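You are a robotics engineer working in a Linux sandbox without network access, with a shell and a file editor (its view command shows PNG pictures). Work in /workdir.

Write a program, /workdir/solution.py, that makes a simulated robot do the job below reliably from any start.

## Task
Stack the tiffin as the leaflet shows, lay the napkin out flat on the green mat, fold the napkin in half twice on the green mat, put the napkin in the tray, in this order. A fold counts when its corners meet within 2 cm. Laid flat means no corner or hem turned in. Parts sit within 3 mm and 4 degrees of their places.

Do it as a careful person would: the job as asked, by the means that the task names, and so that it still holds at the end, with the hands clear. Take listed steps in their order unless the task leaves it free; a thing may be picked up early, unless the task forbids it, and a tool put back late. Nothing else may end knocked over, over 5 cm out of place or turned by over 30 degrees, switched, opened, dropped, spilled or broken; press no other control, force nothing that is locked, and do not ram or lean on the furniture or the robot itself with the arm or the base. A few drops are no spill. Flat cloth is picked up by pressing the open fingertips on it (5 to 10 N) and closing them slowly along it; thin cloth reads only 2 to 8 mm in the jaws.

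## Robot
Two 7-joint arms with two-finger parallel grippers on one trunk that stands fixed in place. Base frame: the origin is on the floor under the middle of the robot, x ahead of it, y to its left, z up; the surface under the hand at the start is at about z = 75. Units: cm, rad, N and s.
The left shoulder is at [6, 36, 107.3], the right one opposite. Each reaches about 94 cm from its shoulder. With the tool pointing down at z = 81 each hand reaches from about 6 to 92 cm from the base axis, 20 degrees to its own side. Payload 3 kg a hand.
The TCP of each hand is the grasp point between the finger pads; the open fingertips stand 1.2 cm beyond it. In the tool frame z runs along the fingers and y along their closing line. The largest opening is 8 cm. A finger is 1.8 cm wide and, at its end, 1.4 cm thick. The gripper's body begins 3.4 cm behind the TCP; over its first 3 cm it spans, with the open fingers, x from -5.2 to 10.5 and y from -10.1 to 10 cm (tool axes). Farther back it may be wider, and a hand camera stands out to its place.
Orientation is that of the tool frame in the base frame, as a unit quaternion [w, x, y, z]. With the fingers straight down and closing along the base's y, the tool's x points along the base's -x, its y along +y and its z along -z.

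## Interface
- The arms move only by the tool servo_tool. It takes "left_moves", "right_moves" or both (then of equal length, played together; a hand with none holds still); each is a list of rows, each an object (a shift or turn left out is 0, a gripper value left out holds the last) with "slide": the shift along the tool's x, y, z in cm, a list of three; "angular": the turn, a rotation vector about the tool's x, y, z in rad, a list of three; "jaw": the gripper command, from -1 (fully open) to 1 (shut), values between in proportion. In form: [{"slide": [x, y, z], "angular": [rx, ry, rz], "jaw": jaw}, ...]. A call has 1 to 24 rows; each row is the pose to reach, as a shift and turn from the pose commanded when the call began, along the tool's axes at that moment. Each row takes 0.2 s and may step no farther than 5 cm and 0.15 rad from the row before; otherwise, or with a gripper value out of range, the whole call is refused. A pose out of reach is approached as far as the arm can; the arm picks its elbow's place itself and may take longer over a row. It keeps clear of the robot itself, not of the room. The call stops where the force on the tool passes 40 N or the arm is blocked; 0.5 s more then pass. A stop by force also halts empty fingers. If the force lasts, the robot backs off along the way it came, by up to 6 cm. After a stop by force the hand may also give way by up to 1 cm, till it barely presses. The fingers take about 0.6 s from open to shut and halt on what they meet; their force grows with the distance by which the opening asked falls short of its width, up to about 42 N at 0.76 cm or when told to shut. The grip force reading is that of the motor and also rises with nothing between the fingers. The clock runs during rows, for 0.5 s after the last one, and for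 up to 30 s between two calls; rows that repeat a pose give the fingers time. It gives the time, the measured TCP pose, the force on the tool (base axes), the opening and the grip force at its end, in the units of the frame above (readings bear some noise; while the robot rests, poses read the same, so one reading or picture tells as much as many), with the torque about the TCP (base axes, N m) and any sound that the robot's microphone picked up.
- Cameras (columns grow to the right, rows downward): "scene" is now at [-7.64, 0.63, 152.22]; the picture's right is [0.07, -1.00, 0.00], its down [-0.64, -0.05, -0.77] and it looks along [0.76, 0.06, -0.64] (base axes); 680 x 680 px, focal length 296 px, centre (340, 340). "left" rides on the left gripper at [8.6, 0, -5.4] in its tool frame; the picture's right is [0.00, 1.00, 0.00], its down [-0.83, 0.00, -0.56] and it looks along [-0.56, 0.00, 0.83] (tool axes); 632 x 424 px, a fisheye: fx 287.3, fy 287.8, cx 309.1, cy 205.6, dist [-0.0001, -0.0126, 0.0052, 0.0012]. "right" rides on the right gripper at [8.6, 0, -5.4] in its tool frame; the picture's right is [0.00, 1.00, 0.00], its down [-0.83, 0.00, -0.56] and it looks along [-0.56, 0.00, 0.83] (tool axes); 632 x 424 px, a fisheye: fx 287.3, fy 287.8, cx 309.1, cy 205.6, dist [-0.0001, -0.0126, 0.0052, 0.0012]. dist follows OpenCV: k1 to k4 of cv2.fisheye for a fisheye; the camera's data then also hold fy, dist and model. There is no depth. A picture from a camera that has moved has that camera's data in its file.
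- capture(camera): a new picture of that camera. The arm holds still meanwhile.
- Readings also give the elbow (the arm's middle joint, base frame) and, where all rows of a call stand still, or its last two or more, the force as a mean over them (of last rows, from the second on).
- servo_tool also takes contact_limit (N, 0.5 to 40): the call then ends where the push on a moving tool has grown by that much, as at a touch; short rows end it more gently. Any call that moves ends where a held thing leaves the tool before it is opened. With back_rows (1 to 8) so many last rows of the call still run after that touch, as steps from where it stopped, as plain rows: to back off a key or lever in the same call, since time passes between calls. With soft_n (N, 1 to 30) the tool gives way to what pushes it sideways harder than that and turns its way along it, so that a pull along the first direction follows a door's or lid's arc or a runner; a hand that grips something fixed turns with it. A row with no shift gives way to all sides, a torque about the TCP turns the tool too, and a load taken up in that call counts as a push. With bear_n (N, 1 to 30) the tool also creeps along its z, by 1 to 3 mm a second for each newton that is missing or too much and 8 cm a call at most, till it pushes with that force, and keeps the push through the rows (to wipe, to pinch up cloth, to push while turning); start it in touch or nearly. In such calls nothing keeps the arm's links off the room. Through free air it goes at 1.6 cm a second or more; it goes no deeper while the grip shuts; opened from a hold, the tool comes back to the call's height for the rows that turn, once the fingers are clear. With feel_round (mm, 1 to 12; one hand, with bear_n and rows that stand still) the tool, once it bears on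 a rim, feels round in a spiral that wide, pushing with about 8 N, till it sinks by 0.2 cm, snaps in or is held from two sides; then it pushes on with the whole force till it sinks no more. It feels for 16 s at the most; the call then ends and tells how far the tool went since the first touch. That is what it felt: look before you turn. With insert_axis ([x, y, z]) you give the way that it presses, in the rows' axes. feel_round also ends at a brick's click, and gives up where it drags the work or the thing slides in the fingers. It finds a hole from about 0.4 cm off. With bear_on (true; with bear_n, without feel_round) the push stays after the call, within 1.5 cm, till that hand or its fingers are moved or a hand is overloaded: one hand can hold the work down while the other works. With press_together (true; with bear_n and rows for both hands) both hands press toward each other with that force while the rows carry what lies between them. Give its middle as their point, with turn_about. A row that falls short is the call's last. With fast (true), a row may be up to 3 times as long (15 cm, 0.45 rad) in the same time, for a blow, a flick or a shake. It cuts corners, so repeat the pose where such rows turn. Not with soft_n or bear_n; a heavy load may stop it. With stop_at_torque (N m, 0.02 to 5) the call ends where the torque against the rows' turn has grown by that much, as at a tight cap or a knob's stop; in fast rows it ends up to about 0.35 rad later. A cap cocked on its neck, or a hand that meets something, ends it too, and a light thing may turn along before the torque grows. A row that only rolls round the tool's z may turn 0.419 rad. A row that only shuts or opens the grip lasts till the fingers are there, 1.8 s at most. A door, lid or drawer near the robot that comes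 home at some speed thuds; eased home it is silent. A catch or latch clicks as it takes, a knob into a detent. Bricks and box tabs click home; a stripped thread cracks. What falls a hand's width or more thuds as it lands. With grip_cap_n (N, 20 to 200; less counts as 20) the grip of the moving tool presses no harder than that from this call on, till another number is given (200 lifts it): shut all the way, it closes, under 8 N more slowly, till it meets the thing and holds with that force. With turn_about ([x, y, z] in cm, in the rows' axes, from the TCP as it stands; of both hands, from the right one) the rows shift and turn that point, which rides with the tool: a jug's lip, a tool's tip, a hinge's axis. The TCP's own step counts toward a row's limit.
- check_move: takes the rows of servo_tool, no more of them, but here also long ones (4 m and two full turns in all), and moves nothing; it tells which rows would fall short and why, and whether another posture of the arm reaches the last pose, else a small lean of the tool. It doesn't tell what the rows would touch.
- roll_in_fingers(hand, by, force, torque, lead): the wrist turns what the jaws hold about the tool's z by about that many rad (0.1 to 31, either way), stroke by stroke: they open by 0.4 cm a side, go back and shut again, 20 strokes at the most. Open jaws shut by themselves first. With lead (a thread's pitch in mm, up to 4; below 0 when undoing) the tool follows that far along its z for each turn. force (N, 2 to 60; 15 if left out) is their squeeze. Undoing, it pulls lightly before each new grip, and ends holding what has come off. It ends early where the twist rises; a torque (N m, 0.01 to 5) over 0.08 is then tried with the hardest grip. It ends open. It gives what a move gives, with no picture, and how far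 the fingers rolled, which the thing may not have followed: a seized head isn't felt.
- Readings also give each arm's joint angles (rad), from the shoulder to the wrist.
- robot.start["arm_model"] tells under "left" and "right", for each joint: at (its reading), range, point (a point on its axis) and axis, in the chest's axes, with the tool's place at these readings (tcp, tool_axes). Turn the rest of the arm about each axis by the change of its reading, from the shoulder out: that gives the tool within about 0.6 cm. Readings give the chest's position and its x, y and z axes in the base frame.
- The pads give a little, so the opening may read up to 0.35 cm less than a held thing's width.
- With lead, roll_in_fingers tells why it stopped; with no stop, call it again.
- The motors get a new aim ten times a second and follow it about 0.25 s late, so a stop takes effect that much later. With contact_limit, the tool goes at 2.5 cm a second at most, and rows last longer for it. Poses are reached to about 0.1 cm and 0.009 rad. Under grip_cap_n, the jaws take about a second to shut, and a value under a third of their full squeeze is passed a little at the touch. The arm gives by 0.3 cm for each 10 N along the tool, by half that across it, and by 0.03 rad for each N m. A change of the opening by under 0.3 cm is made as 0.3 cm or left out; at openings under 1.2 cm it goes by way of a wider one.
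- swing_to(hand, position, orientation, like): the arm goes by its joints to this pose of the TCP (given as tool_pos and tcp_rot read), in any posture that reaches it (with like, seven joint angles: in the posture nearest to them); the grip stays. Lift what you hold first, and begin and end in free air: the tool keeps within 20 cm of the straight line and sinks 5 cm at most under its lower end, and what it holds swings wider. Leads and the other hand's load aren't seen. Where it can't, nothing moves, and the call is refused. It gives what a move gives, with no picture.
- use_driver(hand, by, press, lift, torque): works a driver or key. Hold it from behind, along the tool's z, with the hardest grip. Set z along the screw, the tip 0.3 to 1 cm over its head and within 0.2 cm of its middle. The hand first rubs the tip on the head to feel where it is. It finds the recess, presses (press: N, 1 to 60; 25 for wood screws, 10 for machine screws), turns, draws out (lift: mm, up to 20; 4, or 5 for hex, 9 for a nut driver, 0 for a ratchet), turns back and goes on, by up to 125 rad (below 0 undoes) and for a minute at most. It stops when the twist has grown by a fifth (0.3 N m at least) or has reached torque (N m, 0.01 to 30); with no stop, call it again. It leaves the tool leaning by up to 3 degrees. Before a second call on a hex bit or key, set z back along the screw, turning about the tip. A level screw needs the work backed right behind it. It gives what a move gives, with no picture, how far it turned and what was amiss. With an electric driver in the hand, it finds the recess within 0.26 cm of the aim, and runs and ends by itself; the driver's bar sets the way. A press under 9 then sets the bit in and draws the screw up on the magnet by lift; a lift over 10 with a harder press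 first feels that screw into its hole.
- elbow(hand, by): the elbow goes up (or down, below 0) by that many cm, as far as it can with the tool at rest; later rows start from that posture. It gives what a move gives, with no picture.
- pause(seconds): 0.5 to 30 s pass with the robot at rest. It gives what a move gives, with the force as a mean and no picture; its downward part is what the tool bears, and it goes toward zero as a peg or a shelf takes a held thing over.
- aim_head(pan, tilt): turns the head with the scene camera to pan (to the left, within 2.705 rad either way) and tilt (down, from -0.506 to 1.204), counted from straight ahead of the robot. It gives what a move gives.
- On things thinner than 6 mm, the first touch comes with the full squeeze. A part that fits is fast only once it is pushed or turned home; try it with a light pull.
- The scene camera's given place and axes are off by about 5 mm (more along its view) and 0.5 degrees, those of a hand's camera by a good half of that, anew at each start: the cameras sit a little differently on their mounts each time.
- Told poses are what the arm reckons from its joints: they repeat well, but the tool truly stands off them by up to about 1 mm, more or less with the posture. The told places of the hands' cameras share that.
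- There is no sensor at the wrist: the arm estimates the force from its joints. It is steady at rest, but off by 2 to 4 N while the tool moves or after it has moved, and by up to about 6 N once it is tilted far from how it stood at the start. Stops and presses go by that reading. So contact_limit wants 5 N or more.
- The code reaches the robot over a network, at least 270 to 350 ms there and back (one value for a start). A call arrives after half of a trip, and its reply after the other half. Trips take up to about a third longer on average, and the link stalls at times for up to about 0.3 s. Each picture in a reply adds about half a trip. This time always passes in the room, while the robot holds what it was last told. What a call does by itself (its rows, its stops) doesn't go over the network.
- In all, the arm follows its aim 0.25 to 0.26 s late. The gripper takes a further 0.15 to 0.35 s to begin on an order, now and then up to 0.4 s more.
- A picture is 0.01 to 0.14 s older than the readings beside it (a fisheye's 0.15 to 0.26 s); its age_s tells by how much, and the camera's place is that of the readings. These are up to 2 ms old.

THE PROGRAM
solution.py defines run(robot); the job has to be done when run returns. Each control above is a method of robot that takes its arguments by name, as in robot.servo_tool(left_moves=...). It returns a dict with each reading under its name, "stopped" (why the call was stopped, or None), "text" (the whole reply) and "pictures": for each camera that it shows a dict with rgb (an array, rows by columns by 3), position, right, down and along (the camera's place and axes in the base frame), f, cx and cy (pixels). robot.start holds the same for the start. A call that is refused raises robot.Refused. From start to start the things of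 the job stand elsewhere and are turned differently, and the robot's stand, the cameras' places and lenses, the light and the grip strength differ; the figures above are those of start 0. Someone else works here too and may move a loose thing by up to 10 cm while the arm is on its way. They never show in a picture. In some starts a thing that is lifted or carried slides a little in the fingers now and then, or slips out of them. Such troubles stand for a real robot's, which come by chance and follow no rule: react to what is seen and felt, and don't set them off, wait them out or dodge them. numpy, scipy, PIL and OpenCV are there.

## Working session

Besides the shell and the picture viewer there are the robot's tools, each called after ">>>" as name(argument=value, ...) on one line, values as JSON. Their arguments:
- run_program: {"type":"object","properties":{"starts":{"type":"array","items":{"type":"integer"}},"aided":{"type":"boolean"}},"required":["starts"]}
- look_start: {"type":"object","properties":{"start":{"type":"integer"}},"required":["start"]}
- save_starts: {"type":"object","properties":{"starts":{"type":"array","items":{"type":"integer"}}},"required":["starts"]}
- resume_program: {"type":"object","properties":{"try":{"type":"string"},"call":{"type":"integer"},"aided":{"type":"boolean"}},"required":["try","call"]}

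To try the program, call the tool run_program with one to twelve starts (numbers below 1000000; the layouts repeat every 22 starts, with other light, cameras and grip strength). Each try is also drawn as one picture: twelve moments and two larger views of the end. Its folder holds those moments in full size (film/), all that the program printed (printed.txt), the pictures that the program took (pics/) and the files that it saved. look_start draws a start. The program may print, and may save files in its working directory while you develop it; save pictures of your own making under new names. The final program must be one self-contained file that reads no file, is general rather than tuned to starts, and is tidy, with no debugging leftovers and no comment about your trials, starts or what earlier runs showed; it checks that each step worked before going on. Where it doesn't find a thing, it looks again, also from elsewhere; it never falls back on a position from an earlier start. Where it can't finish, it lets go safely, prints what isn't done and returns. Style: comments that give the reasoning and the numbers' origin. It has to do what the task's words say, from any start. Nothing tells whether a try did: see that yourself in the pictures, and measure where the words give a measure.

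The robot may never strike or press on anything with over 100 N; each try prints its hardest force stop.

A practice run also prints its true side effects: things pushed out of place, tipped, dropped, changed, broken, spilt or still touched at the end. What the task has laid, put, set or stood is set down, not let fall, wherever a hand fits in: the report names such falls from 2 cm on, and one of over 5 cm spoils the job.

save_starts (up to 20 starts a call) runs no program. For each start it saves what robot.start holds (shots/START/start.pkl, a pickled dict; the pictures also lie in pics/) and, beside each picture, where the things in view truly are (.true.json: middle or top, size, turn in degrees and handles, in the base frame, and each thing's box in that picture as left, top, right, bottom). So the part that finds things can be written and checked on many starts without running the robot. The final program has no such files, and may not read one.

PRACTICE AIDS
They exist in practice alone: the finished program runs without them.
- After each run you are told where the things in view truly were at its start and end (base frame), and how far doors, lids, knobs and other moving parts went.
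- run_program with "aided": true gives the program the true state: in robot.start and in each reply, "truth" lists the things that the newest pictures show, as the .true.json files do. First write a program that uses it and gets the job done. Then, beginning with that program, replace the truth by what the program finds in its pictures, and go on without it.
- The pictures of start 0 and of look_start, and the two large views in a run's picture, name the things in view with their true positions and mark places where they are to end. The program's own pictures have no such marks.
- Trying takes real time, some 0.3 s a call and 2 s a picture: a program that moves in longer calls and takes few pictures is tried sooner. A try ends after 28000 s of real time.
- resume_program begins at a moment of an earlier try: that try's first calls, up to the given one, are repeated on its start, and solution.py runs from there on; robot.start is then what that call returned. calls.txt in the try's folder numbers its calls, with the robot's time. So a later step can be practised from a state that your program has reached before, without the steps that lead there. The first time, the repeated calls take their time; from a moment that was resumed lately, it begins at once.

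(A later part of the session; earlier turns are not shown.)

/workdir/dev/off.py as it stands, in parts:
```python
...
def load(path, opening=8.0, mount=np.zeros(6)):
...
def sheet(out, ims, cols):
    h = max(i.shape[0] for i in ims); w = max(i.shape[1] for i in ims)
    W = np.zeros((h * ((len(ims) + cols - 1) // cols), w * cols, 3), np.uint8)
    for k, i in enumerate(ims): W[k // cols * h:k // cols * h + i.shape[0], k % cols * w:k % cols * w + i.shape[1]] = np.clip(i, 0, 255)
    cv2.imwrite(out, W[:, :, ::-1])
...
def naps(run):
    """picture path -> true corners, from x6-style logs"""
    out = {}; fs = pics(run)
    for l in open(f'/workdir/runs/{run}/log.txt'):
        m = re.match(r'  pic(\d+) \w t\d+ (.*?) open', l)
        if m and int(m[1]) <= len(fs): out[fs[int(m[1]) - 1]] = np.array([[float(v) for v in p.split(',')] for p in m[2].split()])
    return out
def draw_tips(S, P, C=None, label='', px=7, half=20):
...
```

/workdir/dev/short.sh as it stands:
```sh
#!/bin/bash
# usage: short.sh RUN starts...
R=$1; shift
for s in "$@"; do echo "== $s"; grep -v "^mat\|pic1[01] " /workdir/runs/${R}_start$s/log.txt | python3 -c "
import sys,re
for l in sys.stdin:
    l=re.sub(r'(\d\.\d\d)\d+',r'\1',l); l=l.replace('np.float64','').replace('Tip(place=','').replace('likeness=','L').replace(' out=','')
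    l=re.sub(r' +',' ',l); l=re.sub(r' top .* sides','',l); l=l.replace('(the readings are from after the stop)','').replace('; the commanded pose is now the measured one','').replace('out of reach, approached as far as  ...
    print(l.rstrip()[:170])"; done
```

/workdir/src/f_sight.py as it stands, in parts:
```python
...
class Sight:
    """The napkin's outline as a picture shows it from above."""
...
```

```bash
cd /workdir; head -1 runs/049_start0/log.txt; for s in 0 1 2 3 4 5 6 7 8 9 19 20; do echo "== $s $(head -1 runs/049_start$s/log.txt | cut -c1-11)"; dev/short.sh 049 $s | grep "!!\|SWING\|^>\|tight\|False" | cut -c1-135 | sed "s/the force on the tool passed its limit at//; s/(1 is at the shoulder)//" | tr '\n' '|' | cut -c1-900; echo; done
```

```text
variant 1 /workdir/runs/049_start0
== 0 variant 1 /
> open_up|tight 25.43 (-1.4 -1.2 -1.7) (0.6 -0.6 0.7)|> open_up|tight 23.64 (-2.5 -1.3 -2.1) (2.8 -0.7 0.5)|

== 1 variant -1 
> open_up| !! 95.2 ['left hand OOR: row 11 (row 11: the arm would meet the other arm; short by 3.8 cm and 0.0 rad)']| . gather False (5.4 0.22)|> open_up| !! 159.5 ['left hand OOR: row 9 (row 9: the arm is stretched; short by 0.7 cm and 0.05 rad)']| . gather False (5.4 0.2)|> open_up|tight 25.75 (-3.3 -2.5 1.0) (1.6 1.5 0.2)|

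== 2 variant 0 /
> open_up|tight 29.87 (-2.8 -2.4 -2.4) (2.5 2.5 -0.7)|> open_up|tight 24.51 (-2.4 -1.0 0.2) (2.3 1.0 -0.8)|

== 3 variant 1 /
> open_up| !! 108.0 ['stopped in row 12 (left hand):  45 N ']| !! 110.8 ['stopped in row 10 (left hand):  43 N ']| !! 112.7 ['stopped in row 6 (left hand):  40 N ']|tight 39.04 (-1.3 -2.6 0.0) (-0.4 -0.5 0.4)|> open_up|tight 26.65 (-3.1 -1.3 -0.6) (1.2 0.5 -0.9)|

== 4 variant -1 
> open_up| !! 99.5 ['stopped in row 7 (left hand):  40 N ']| !! 102.2 ['stopped in row 2 (left hand):  40 N ']| !! 104.4 ['stopped in row 8 (left hand):  40 N ']| . gather False (0.0 0.22)| !! 109.2 ['stopped in row 1 (left hand):  40 N ']|> open_up|tight 22.93 (-1.6 -1.8 -1.0) (0.6 1.2 -1.3)|

== 5 variant 0 /
> open_up|tight 27.49 (-3.3 -1.6 -3.1) (2.3 2.6 -0.8)|> open_up|

== 6 variant 1 /
> open_up| !! 108.1 ['stopped in row 8 (left hand):  40 N ']| !! 110.4 ['stopped in row 8 (left hand):  40 N ']| . gather False (0.04 0.22)|> open_up| !! 235.0 ['stopped in row 8 (left hand):  40 N ']| !! 236.9 ['stopped in row 6 (left hand):  40 N ']| . gather False (0.0 0.22)|

== 7 variant -1 
> open_up| !! 101.0 ['stopped in row 8 (left hand):  40 N ']| !! 102.5 ['stopped in row 4 (left hand):  40 N ']| . gather False (0.0 0.2)|> open_up|tight 26.84 (-1.6 -1.9 -1.1) (2.4 0.7 -0.9)|

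== 8 variant 0 /
> open_up| !! 97.8 ['stopped in row 2 (left hand):  40 N ']| !! 99.8 ['stopped in row 7 (left hand):  40 N ']| !! 102.0 ['stopped in row 7 (left hand):  40 N ']|tight 29.46 (-1.9 0.3 -1.3) (0.5 1.0 -1.9)|> open_up|> open_up|tight 28.42 (-0.9 -0.2 1.9) (-0.3 0.6 -1.3)|

== 9 variant 1 /
> open_up| !! 106.4 ['stopped in row 2 (left hand):  40 N ']| !! 109.0 ['stopped in row 9 (left hand):  40 N ']| !! 110.6 ['stopped in row 4 (left hand):  40 N ']| . gather False (0.0 0.23)|> open_up| !! 230.7 ['stopped in row 12 (left hand):  40 N ']| !! 232.3 ['stopped in row 4 (left hand):  40 N ']| . gather False (0.0 0.32)|

== 19 variant -1 
> open_up|tight 23.27 (-0.9 -2.0 0.2) (3.0 1.1 0.5)|> lay_out|> open_up|

== 20 variant 0 /
> open_up|tight 29.71 (-3.9 -1.5 1.2) (2.4 -0.7 0.2)|> open_up| !! 168.2 ['stopped in row 22 (left hand):  49 N ']|> open_up|tight 23.19 (-1.1 -1.2 -0.7) (0.9 0.7 0.3)|
```

```bash
cd /workdir && cat > dev/seq.py <<'E'
import sys; sys.path.insert(0,'/workdir/dev')
from off import *
run=sys.argv[1]; n=int(sys.argv[2]); px=float(sys.argv[3]); skip=int(sys.argv[4]); rows=[]
for r in sys.argv[5:]:
    ims=[]; last=None
    for f,C in list(naps('%s_start%s'%(run,r)).items())[skip:]:
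        if C[:,2].max()>8: continue
        P=load(f); S=Sight(P,C[:,:2].mean(0))
        if not S.found or S.area<100: continue
        im=draw_tips(S,P,C,'%s %s'%(r,f[-13:-9]),px=px,half=20)
        if last is not None and np.abs(last-C).max()<0.3: ims.pop()
        ims.append(im); last=C
    ims=ims[:n]; rows+=ims+[ims[0]*0]*(n-len(ims))
sheet('/workdir/v/a.png',rows,int(os.environ.get('COLS',n)))
E
rm -f v/a.png; python3 dev/seq.py 049 6 6 2 0 1 2 3 4 5
```

```text
(no output)
```

View /workdir/v/a.png

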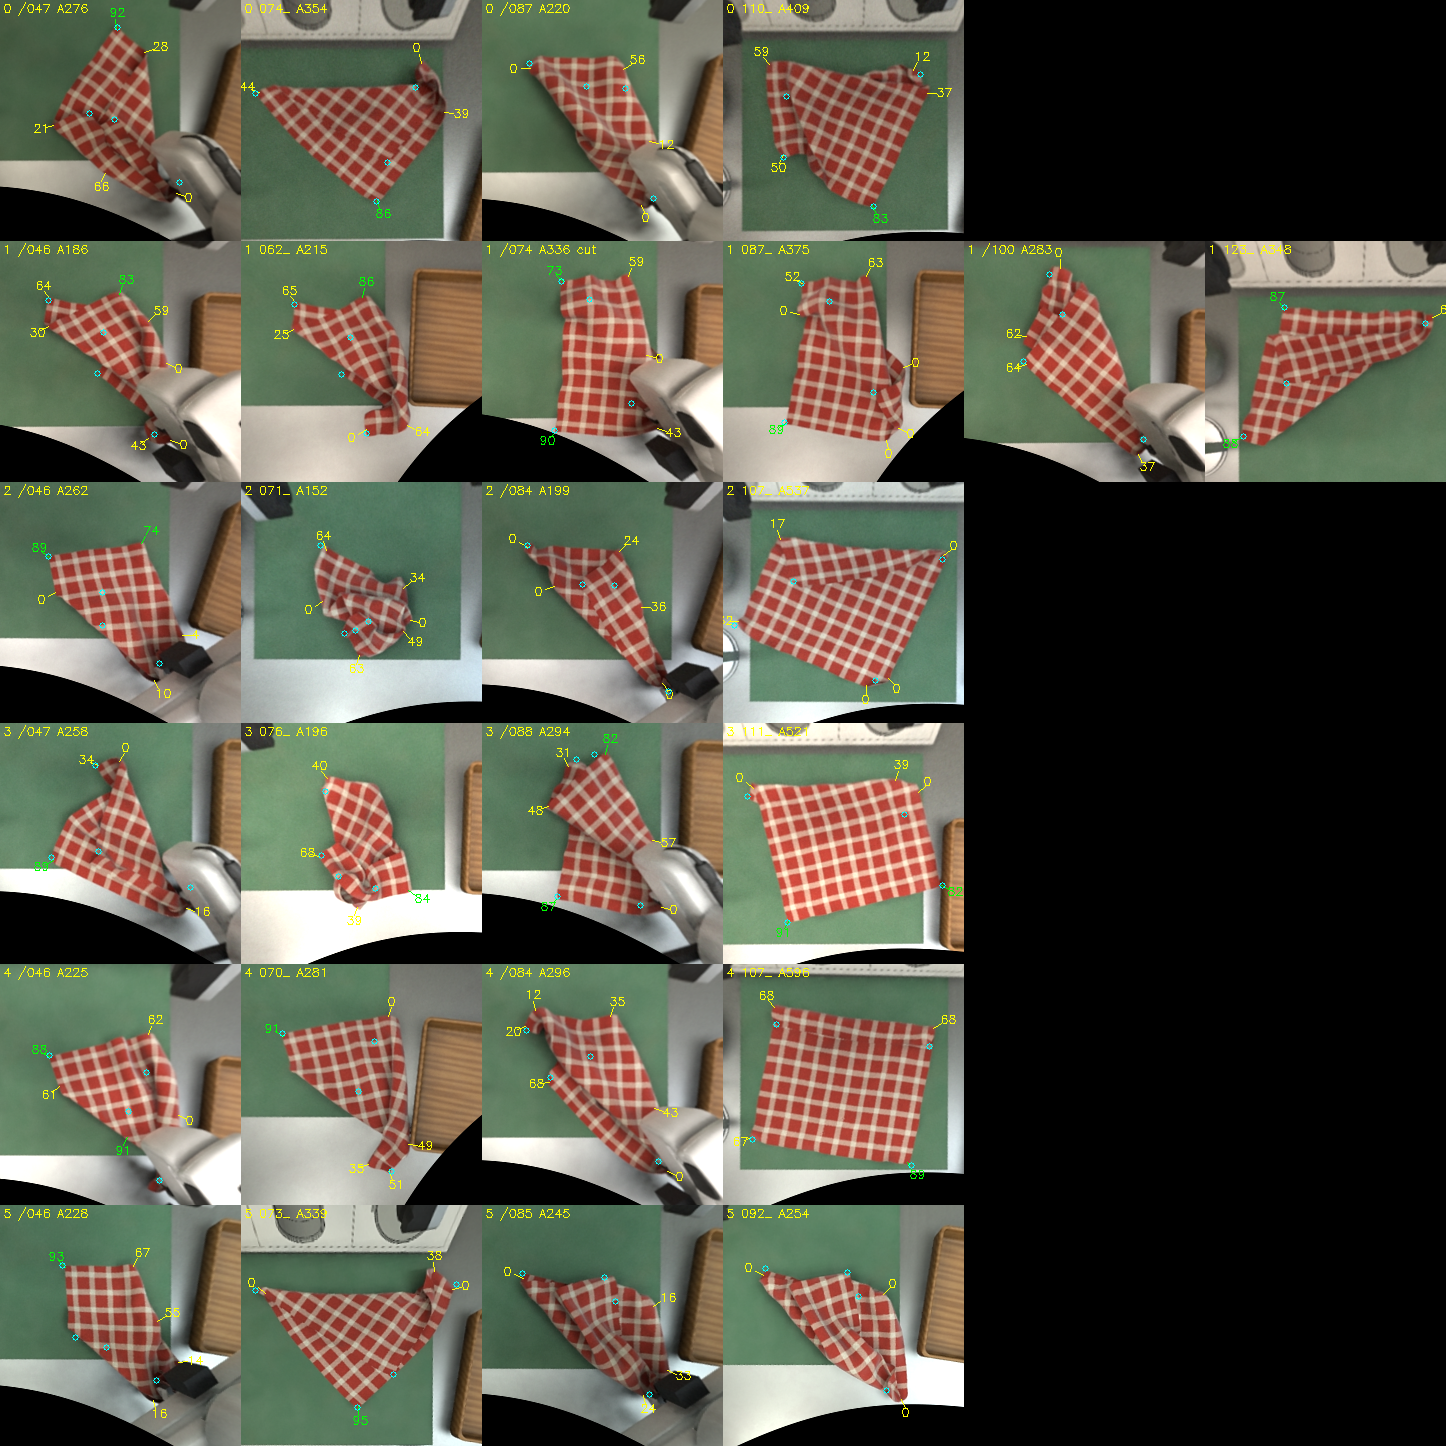

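```bash
cd /workdir; ls; wc -l src/*.py dev/*.py; cat dev/mk.sh; cat src/a_core.py
```

```text
dev
pics
runs
shots
solution.py
src
start0
v
   159 src/a_core.py
   225 src/b_camera.py
    69 src/c_find.py
   108 src/d_cell.py
   241 src/e_tiffin.py
   117 src/f_sight.py
   206 src/g_cloth.py
   264 src/h_napkin.py
    76 dev/aid.py
   144 dev/base.py
    40 dev/cam.py
    15 dev/crop.py
    47 dev/dbg.py
    27 dev/e1.py
    47 dev/e2.py
    27 dev/e3.py
    23 dev/e4.py
    59 dev/e5.py
    24 dev/e6.py
    22 dev/e7.py
    24 dev/e8.py
    13 dev/e9.py
     3 dev/ids.py
    79 dev/mock.py
    14 dev/mont.py
    65 dev/off.py
     9 dev/ov.py
   173 dev/prim.py
    14 dev/seq.py
    11 dev/t1.py
    16 dev/t10.py
    15 dev/t11.py
     5 dev/t12.py
     8 dev/t13.py
    22 dev/t2.py
    16 dev/t3.py
    13 dev/t4.py
    11 dev/t5.py
    25 dev/t6.py
    15 dev/t7.py
     8 dev/t8.py
    10 dev/t9.py
    15 dev/tif.py
    13 dev/x1.py
    14 dev/x2.py
    13 dev/x3.py
    21 dev/x4.py
    33 dev/x5.py
    33 dev/x6.py
    21 dev/x7.py
  2672 total
#!/bin/bash
cd /workdir; cat src/[a-y]_*.py dev/dbg.py $(for x in "$@"; do echo dev/$x.py; done) > solution.py; python3 -c "import ast;ast.parse(open('solution.py').read())"
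"""Stack the tiffin, lay the napkin flat on the mat, fold it twice and put it in the tray.

Units are cm, rad and N, in the base frame. A hand's pose is [x, y, z, yaw, tx, ty]: the TCP, the turn
about the vertical (0: closing along y, camera towards the robot) and the lean of the fingers towards
(tx, ty). Yaw is not wrapped, so that a turn always goes the way that the wrist can follow.
"""
import collections
import itertools
import math

import cv2
import numpy as np
from scipy import ndimage, optimize
from scipy.spatial.transform import Rotation

PI = math.pi
HANDS = ('left', 'right')
OTHER = {'left': 'right', 'right': 'left'}
SIDE = {'left': 1.0, 'right': -1.0}
SHOULDER = {'left': np.array([6.0, 36.0, 107.3]), 'right': np.array([6.0, -36.0, 107.3])}
TABLE = 75.0    # given with the task
MAT = 75.2      # the mat is 2 mm thick
TIP = 1.35      # the TCP stands this high over a surface when the fingertips touch it


class GiveUp(Exception):
    """A step cannot be finished."""


# ---------------------------------------------------------------- geometry

def unit(v):
    v = np.asarray(v, float)
    return v / (np.linalg.norm(v) + 1e-12)


def heading(angle):
    return np.array([math.cos(angle), math.sin(angle)])


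def bearing(v):
    return math.atan2(v[1], v[0])


def across(v):
    """v turned a quarter to the left."""
    return np.array([-v[1], v[0]])


def dist(a, b):
    return float(np.linalg.norm(np.asarray(a, float) - b))


def nearest_turn(angle, to, period=2 * PI):
    return to + (angle - to + period / 2) % period - period / 2


def pose(xy, z, yaw=0.0, lean=(0.0, 0.0)):
    return np.array([xy[0], xy[1], z, yaw, lean[0], lean[1]], float)


def shifted(p, xy=(0.0, 0.0), z=None):
    """The pose moved sideways by xy and, if given, to the height z."""
    return pose(p[:2] + xy, p[2] if z is None else z, p[3], p[4:])


def tool_axes(p):
    turn = Rotation.from_rotvec([p[5], -p[4], 0.0]) * Rotation.from_rotvec([0.0, 0.0, p[3]])
    return turn.as_matrix() * [-1.0, 1.0, -1.0]


def pose_from(position, quaternion, yaw_near):
    axes = Rotation.from_quat([*quaternion[1:], quaternion[0]]).as_matrix()
    lean = unit(axes[:2, 2]) * math.acos(np.clip(-axes[2, 2], -1, 1))
    upright = Rotation.from_rotvec([-lean[1], lean[0], 0.0]).as_matrix() @ axes
    return pose(position, position[2], nearest_turn(bearing(-upright[:2, 0]), yaw_near), lean)


# ---------------------------------------------------------------- motion

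class Arms:
    """Moves the hands through poses in the base frame."""

    def __init__(self, robot):
        self.robot = robot
        self.at = {hand: np.zeros(6) for hand in HANDS}
        self.shut = {hand: False for hand in HANDS}
        self.note(robot.start)

    def note(self, reply):
        self.reply = reply
        for hand in HANDS:
            self.at[hand] = pose_from(reply[hand + '_tool_pos'], reply[hand + '_tcp_rot'], self.at[hand][3])
        return reply

    def width(self, hand):
        return self.reply[hand + '_gripper_width']

    def holds(self, hand):
        """Shut on nothing the jaws read 0; cloth or a tin's wall keeps them 1.5 mm or more apart."""
        return self.shut[hand] and self.width(hand) > 0.05

    def play(self, rows, **options):
        """Plays {hand: [(pose, opening or None), ...]}. False if a call was stopped."""
        lead_in = self.between([self.at[hand] for hand in rows], [path[0][0] for path in rows.values()], 4.6)[:-1]
        rows = {hand: [(poses[i], None) for poses in lead_in] + list(rows[hand]) for i, hand in enumerate(rows)}
        base = dict(self.at)
        for first in range(0, len(next(iter(rows.values()))), 24):
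            moves = {}
            for hand, path in rows.items():
                axes = tool_axes(base[hand])
                moves[hand + '_moves'] = part = []
                for p, opening in path[first:first + 24]:
                    part.append({'slide': (axes.T @ (p[:3] - base[hand][:3])).tolist(),
                                 'angular': Rotation.from_matrix(axes.T @ tool_axes(p)).as_rotvec().tolist()})
                    if opening is not None:
                        part[-1]['jaw'] = float(np.clip(1 - opening / 4, -1, 1))
                        self.shut[hand] = opening == 0
                base[hand] = self.at[hand] = p
            if self.note(self.robot.servo_tool(**moves, **options))['stopped']:
                return False
        return True

    @staticmethod
    def between(start, end, step):
        """The hands' poses on the way from start to end, in steps that a row can take."""
        start, change = np.array(start), np.array(end) - start
        shift = np.linalg.norm(change[:, :3], axis=1).max()
        turn = (np.abs(change[:, 3]) + np.linalg.norm(change[:, 4:], axis=1)).max()
        count = max(1, math.ceil(shift / step - 1e-6), math.ceil(turn / 0.14 - 1e-6))
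        return [start + change * k / count for k in range(1, count + 1)]

    def move(self, ways, step=4.5, opening=None, **options):
        """Takes the hands through {hand: [pose, ...]}, in rows of up to `step` cm. True if they got there.

        The hands pass their n-th poses together. The last row is drawn out, so that the arm has
        settled when the call ends and its reading can stand for the commanded pose.
        """
        points = [np.array([self.at[hand] for hand in ways])]
        for leg in range(max(len(way) for way in ways.values())):
            points += self.between(points[-1], [way[min(leg, len(way) - 1)] for way in ways.values()], step)
        last = points[-1] - points[-2]
        if np.abs(last[:, :3]).max() > 1.0 or np.abs(last[:, 3:]).max() > 0.04:
            points[-1:] = [points[-1] - last * rest for rest in (0.4, 0.1, 0.0)]
        return self.play({hand: [(p[i], opening) for p in points[1:]] for i, hand in enumerate(ways)}, **options) \
            and all(dist(self.at[hand][:3], way[-1][:3]) < 2.0 for hand, way in ways.items())

    def go(self, hand, *way, **options):
        return self.move({hand: way}, **options)

    def rise(self, hands, z, **options):
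        return self.move({hand: [shifted(self.at[hand], z=max(z, self.at[hand][2]))] for hand in hands}, **options)

    def touch(self, hands, z):
        """Lowers the hands to z at most, 1.5 cm a second, till they meet something. True if they did."""
        return not self.move({hand: [shifted(self.at[hand], z=z)] for hand in hands}, step=0.3, contact_limit=5)

    def jaws(self, hands, *openings, **options):
        return self.play({hand: [(self.at[hand], opening) for opening in openings] for hand in hands}, **options)
```

```bash
cd /workdir; cat src/d_cell.py; cat src/g_cloth.py
```

```text
# ---------------------------------------------------------------- the robot at its table

OVER = 97.0     # a hand at this height clears the stacked tiffin (90.5), even with a tin (4.6) hanging from it


def hand_boxes(opening):
    """Middles and half sizes of boxes round the fingers, knuckles, body, camera and wrist (tool frame)."""
    y = opening / 2
    spans = np.array([((-1.0, 1.0), (-y - 1.5, y + 1.5), (-1.0, 1.2)),
                      ((-1.3, 1.3), (-y - 3.6, y + 3.6), (-3.4, -1.0)),
                      ((-5.2, 5.2), (-10.1, 10.1), (-13.0, -3.4)),
                      ((5.2, 10.5), (-3.5, 3.5), (-10.0, -3.4)),
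                      ((-6.0, 6.0), (-6.0, 6.0), (-30.0, -13.0))])
    return spans.mean(2), np.ptp(spans, axis=2) / 2


def reaches(hand, p):
    """The arm is not quite straight, and its last joint (-3.65 to 2.08 on the left) is off its stops."""
    return stretch(hand, p) < 70.5 and -3.3 < SIDE[hand] * (p[3] - azimuth(hand, p)) < 1.85


class Cell:
    """Takes pictures, knows what stands where, and keeps the hands clear of it."""

    def __init__(self, robot):
        self.arms = Arms(robot)
        self.mounts = {hand: np.zeros(6) for hand in HANDS}
        self.mat = None
        self.obstacles = {}

    def picture(self, hand):
        data = self.arms.robot.capture(camera=hand)['pictures'][hand]
        return Picture(data, self.arms.at[hand], self.arms.width(hand), self.mounts[hand])

    def clearance(self, p, opening, ignore=()):
        """The least distance from a hand in this pose to the known things, and from its body to the table."""
        points = np.concatenate([points for name, points in self.obstacles.items() if name not in ignore])
        middles, halves = hand_boxes(opening)
        axes = tool_axes(p)
        beyond = np.abs(((points - p[:3]) @ axes)[:, None] - middles) - halves
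        lowest = p[2] + (middles @ axes[2] - halves @ np.abs(axes[2]))[2:].min()
        return min(np.linalg.norm(np.maximum(beyond, 0.0), axis=-1).min(), lowest - TABLE)

    @staticmethod
    def parked(hand):
        return pose((30.0, 64.0 * SIDE[hand]), 104.0)

    def park(self, hand):
        """Takes the hand out to its side, where a wrist that has flipped over is swung back."""
        arms, goal = self.arms, self.parked(hand)
        if dist(arms.at[hand][:3], goal[:3]) > 1:
            self.fly({hand: goal})
        joints = arms.reply[hand + '_joint angles']
        if abs(joints[4]) > 1.5 or joints[5] < 0 or dist(arms.at[hand][:3], goal[:3]) > 2:
            print('SWING', hand, joints)
            arms.at[hand] = goal
            arms.note(arms.robot.swing_to(hand=hand, position=goal[:3].tolist(), orientation=[0, 0, 1, 0],
                                          like=[azimuth(hand, goal), 0, 0, 2.2, 0, 1.0, azimuth(hand, goal)]))

    def fly(self, goals, **options):
        """Takes the hands up, across and down to {hand: pose}."""
        arms = self.arms
        if 'opening' in options and min(arms.at[hand][2] for hand in goals) < TABLE + 8:
            arms.rise(goals, TABLE + 9)     # the fingers move only clear of things
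        return arms.move({hand: [shifted(p, z=max(p[2], OVER)) for p in (arms.at[hand], goal)] + [goal]
                          for hand, goal in goals.items()}, **options)

    def travel(self, hand, goal, **options):
        """Takes one hand to the goal. The other gets out of the way first, unless it holds something."""
        if not self.arms.holds(OTHER[hand]):
            self.park(OTHER[hand])
        return self.fly({hand: goal}, **options)

    def look(self, hand, target, height=30.0, turn=0.0, back=9.0):
        self.travel(hand, view_pose(hand, np.asarray(target, float), height, turn, back), opening=8)
        return self.picture(hand)

    def survey(self):
        """Finds the mat and, by its edges seen from several sides, how the hands' cameras are mounted."""
        for hand, y in (('left', 8), ('right', -25), ('left', 40), ('right', 0)):
            mat = rough_mat(self.look(hand, (64, y), 38, back=14))
            if mat is None:
                continue
            views = {hand: self.mat_views(hand, mat) for hand in (hand, OTHER[hand])}
            self.mat, self.mounts, quality = calibrate(views, mat)
            if quality > 0.7:
                break
        else:
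            raise GiveUp('the green mat is not to be seen')
        # The leaflet stands right behind the mat, is up to 4 cm wider on a side and leans back 0.6 cm a cm.
        leaflet = box_points((0, 0), (-23, 23), (0, 27), count=(1, 24, 14))
        leaflet[:, 0] = self.mat[3] / 2 + 0.4 + 0.6 * leaflet[:, 2]
        self.obstacles['leaflet'] = turned(leaflet, self.mat[2]) + lifted(self.mat[:2], TABLE)

    def mat_views(self, hand, mat):
        """Two views from above and two from close by: only near and far together tell a shift from a turn."""
        pictures = [self.look(hand, mat[:2], turn=turn) for turn in (-SIDE[hand], SIDE[hand])]
        near_edge = mat[:2] - heading(mat[2]) * (mat[3] / 2 - 1)
        for turn in (0.8, -0.8):
            low = pose(near_edge, MAT + 5, mat[2] + turn)
            if len(pictures) == 2:
                self.travel(hand, low)
            else:
                self.arms.go(hand, low)
            pictures.append(self.picture(hand))
        return pictures


# ---------------------------------------------------------------- handling cloth

AHEAD, LEFT = np.array([1.0, 0.0]), np.array([0.0, 1.0])
CLOTH = MAT + 0.15      # the height of fingertips that press on the napkin


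def by_pad(stance, spot, z, way, opening=0.0, pitch=0.0):
    """The pose that puts the tip of one pad at (spot, z) and the other pad `opening` farther along `way`.

    The stance gives the yaw and a lean across the closing line; a pitch leans the fingers along `way`.
    """
    p = pose(spot, z + 0.9 * np.linalg.norm(stance[4:]), stance[3], stance[4:] + way * pitch)
    _, y, fingers = tool_axes(p).T
    p[:3] += y * np.sign(y[:2] @ way) * opening / 2 - fingers * 1.2
    return p


def leaning(hand, yaw, poses, most=0.55):
    """The stance at this yaw that leans the least, yet reaches all of `poses(stance)` or comes nearest to it.

    It leans across the closing line, so that both pads stay on the surface. Towards the camera it can
    lean by 0.28 only before that meets the table.
    """
    stance = pose((0, 0), 0, yaw)
    side = np.sign(heading(yaw) @ heading(azimuth(hand, poses(stance)[-1])))
    for lean in np.arange(0.0, min(most, 0.28 if side > 0 else most) + 0.01, 0.04):
        stance = pose((0, 0), 0, yaw, heading(yaw) * side * lean)
        if all(stretch(hand, p) < 70.0 for p in poses(stance)):
            break
    return stance


def within_reach(hand, xy, z, yaw):
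    """A pose in free air, leaning away from the shoulder as far as the arm needs it."""
    for lean in np.arange(0.0, 0.8, 0.05):
        p = pose(xy, z, yaw, heading(azimuth(hand, xy)) * lean)
        if stretch(hand, p) < 69.5:
            break
    return p


def paired(hand, spot, z, way, opening=0.0, pitch=0.0):
    """A pose for working with both hands side by side, closing along `way`.

    Both cameras point to the right, away from the tiffin; near the robot the left wrist doesn't get quite round.
    """
    yaw = nearest_turn(bearing(way) + PI / 2, PI / 2, PI)
    if hand == 'left':
        yaw = min(yaw, azimuth(hand, spot) + 2.0)

    def poses(stance):
        return [by_pad(stance, spot, z, way, opening, pitch)]

    return poses(leaning(hand, yaw, poses))[0]


class Fingers:
    """Takes, lays and smooths cloth."""

    def __init__(self, cell):
        self.cell, self.arms = cell, cell.arms

    def stance(self, hands, way, poses, opening, ignore=()):
        """(hand, stance) that does best at closing along `way` in all of `poses(stance)`, or None."""
        best, best_merit = None, -math.inf
        busy = min(hands, key=lambda hand: abs(self.arms.at[hand][1]))
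        for hand, half_turns in itertools.product(hands, range(-2, 3)):
            yaw = nearest_turn(bearing(way) + PI / 2, 0, PI) + half_turns * PI
            leans = [pose((0, 0), 0, yaw, heading(yaw) * lean) for lean in (-0.3, -0.15, 0.15, 0.28)]
            # Near its shoulder the forearm hangs almost straight down; a lean would make the wrist flip.
            for stance in [leaning(hand, yaw, poses)] + leans * (stretch(hand, poses(leans[1])[0]) > 45):
                if all(reaches(hand, p) for p in poses(stance)):
                    gap = min(self.cell.clearance(p, opening, ignore) for p in poses(stance))
                    merit = min(gap, 1.2) - 4 * np.linalg.norm(stance[4:]) - 0.1 * abs(yaw - self.arms.at[hand][3]) \
                        - 0.5 * (hand != busy)
                    if gap > 0.3 and merit > best_merit:
                        best, best_merit = (hand, stance), merit
        return best

    def press(self, poses, opening, force):
        """Sets the fingertips down in {hand: pose} and bears on them. False if they don't get there."""
        arms, hands = self.arms, list(poses)
        over = {hand: shifted(p, z=p[2] + 5.0) for hand, p in poses.items()}
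        if all(dist(arms.at[hand][:2], p[:2]) < 12 and abs(arms.at[hand][3] - p[3]) < 0.1 and arms.at[hand][2] < 85
               for hand, p in poses.items()):
            there = arms.move({hand: [shifted(arms.at[hand], z=p[2]), p] for hand, p in over.items()}, opening=opening)
        elif len(hands) == 1:
            there = self.cell.travel(hands[0], over[hands[0]], opening=opening)
        else:
            there = self.cell.fly(over, opening=opening)
        if not there:
            return False
        if arms.move({hand: [shifted(p, z=p[2] + 1.2)] for hand, p in poses.items()}, step=1.0, contact_limit=8):
            arms.touch(hands, min(p[2] for p in poses.values()) - 0.7)
        return all(arms.at[hand][2] < p[2] + 3.0 for hand, p in poses.items()) \
            and arms.jaws(hands, None, None, None, bear_n=force)

    def gather(self, poses, opening, drifts):
        """Presses the open fingers on the cloth and shuts them slowly. True if every hand then holds some.

        A hand follows its drift by half of what it closes: so the pad on that side stays where it is.
        """
        arms = self.arms
        if not self.press(poses, opening, 8):
            return False
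        for _ in range(3):
            width = max(arms.width(hand) for hand in poses)
            widths = [*np.arange(width - 0.3, 1.3, -0.3)[:21], 0, 0, 0]
            if arms.play({hand: [(shifted(arms.at[hand], drifts[hand] * (width - w) / 2), w) for w in widths]
                          for hand in poses}, bear_n=8):
                break
        return all(arms.holds(hand) and arms.width(hand) < 2.0 for hand in poses)

    def scoop(self, hands, edge, out, span=6.2, z=CLOTH, ignore=()):
        """Takes all the layers at an edge: one pad pins the cloth `span` inside it, the other pushes it up.

        Gives the hand that holds it, or None.
        """
        def poses(stance):
            return [by_pad(stance, edge - out * span, z, out, span + 0.9)]

        plan = self.stance(hands, out, poses, span + 0.9, ignore)
        if plan and self.gather({plan[0]: poses(plan[1])[0]}, span + 0.9, {plan[0]: -out}):
            return plan[0]
        return None

    def tighten(self, height):
        """Lifts what both hands hold and draws it taut, which undoes the creases between them. Gives their span."""
        arms = self.arms
        arms.rise(HANDS, MAT + height, step=2.5)
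        left, right = arms.at['left'], arms.at['right'][:2]
        arms.go('left', within_reach('left', right + unit(left[:2] - right) * 39.0, left[2], left[3]), step=0.35, contact_limit=5)
        print('tight', dist(arms.at['left'][:2], right), arms.reply['left_wrist_force'], arms.reply['right_wrist_force'])
        return dist(arms.at['left'][:2], right) - 0.7

    def let_go(self, hand):
        self.arms.jaws([hand], 2.5, 4.5, 4.5)
        self.arms.rise([hand], TABLE + 12, step=2.5)

    def lay(self, poses_at, hang, run_up=5.0):
        """Lays what hangs `hang` below the fingertips, so that it trails out flat behind them.

        `poses_at(back, height, pitch)` gives {hand: pose} that far short of the end and over the surface.
        """
        arms = self.arms
        start = poses_at(hang + run_up, hang + 3.0, 0.0)
        arms.move({hand: [shifted(arms.at[hand], z=p[2]), p, p, p, p] for hand, p in start.items()}, step=2.5)
        path = [poses_at(*point) for point in ((hang + run_up - 1.0, hang + 1.0, 0.0), (0.57 * hang, 0.46 * hang, 0.6),
                                               (3.0, 2.8, 0.9), (0.0, 1.3, 1.0))]
        return all(arms.holds(hand) for hand in start) \
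            and arms.move({hand: [poses[hand] for poses in path] for hand in start}, step=1.5) \
            and all(arms.holds(hand) for hand in start)

    def sweep(self, poses_at, run, opening=4.5):
        """Lets go of what has been laid and tips the pleat that was held forward, with the trailing pad.

        `poses_at(ahead, height, opening)` gives {hand: pose} with that pad so far on and over the surface.
        """
        arms = self.arms
        path = [(poses_at(0.0, 1.5, w), w) for w in (1.5, (1.5 + opening) / 2, opening, opening, opening)]
        path += [(poses_at(ahead, 1.3, opening), None) for ahead in np.linspace(0, run, math.ceil(run / 0.8) + 1)[1:]]
        hands = list(path[0][0])
        arms.play({hand: [(poses[hand], w) for poses, w in path] for hand in hands})
        arms.touch(hands, min(arms.at[hand][2] for hand in hands) - 1.5)
        arms.jaws(hands, None, None, None, bear_n=6)
        lift = [poses_at(run - 0.3, 2.5, opening), poses_at(run - 2.0, 6.5, opening)]
        arms.move({hand: [poses[hand] for poses in lift] for hand in hands}, step=2.0)

    def iron(self, pin, way, z=CLOTH, stroke=8.0):
        """Pins the cloth with one pad and strokes it along `way` with the other, which unrolls a turned-in hem."""
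        arms = self.arms

        def poses(stance):
            return [by_pad(stance, pin, z, way, opening) for opening in (0.0, stroke)]

        plan = self.stance(HANDS, way, poses, stroke)
        if plan is None:
            return False
        hand, stance = plan
        if not self.press({hand: poses(stance)[0]}, 0, 5):
            return False
        # The jaws follow their orders two rows later than the arm, so the arm gets its own that much later.
        widths = [*np.linspace(1.3, stroke, round(stroke / 0.6)), stroke, stroke, stroke]
        arms.play({hand: [(shifted(arms.at[hand], way * late / 2), w) for late, w in zip([0, 0] + widths, widths)]},
                  bear_n=5)
        arms.rise([hand], z + 5.5, step=1.5)
        return True

    def put_down(self):
        """Lowers whatever the hands hold to the table, and lets go."""
        arms = self.arms
        for hand in HANDS:
            if not arms.holds(hand):
                if arms.at[hand][2] < TABLE + 8:
                    self.let_go(hand)
                self.cell.park(hand)
        for hand in HANDS:
            if arms.holds(hand):
                if arms.at[hand][2] > TABLE + 8 and not arms.holds(OTHER[hand]):
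                    low = pose(self.cell.mat[:2] - (12, 0), MAT + 3.0, azimuth(hand, self.cell.mat[:2]))
                    self.cell.fly({hand: within_reach(hand, low[:2] + (12, 0), TABLE + 30, low[3])})
                    arms.go(hand, low, step=2.5)
                self.let_go(hand)
                self.cell.park(hand)
```

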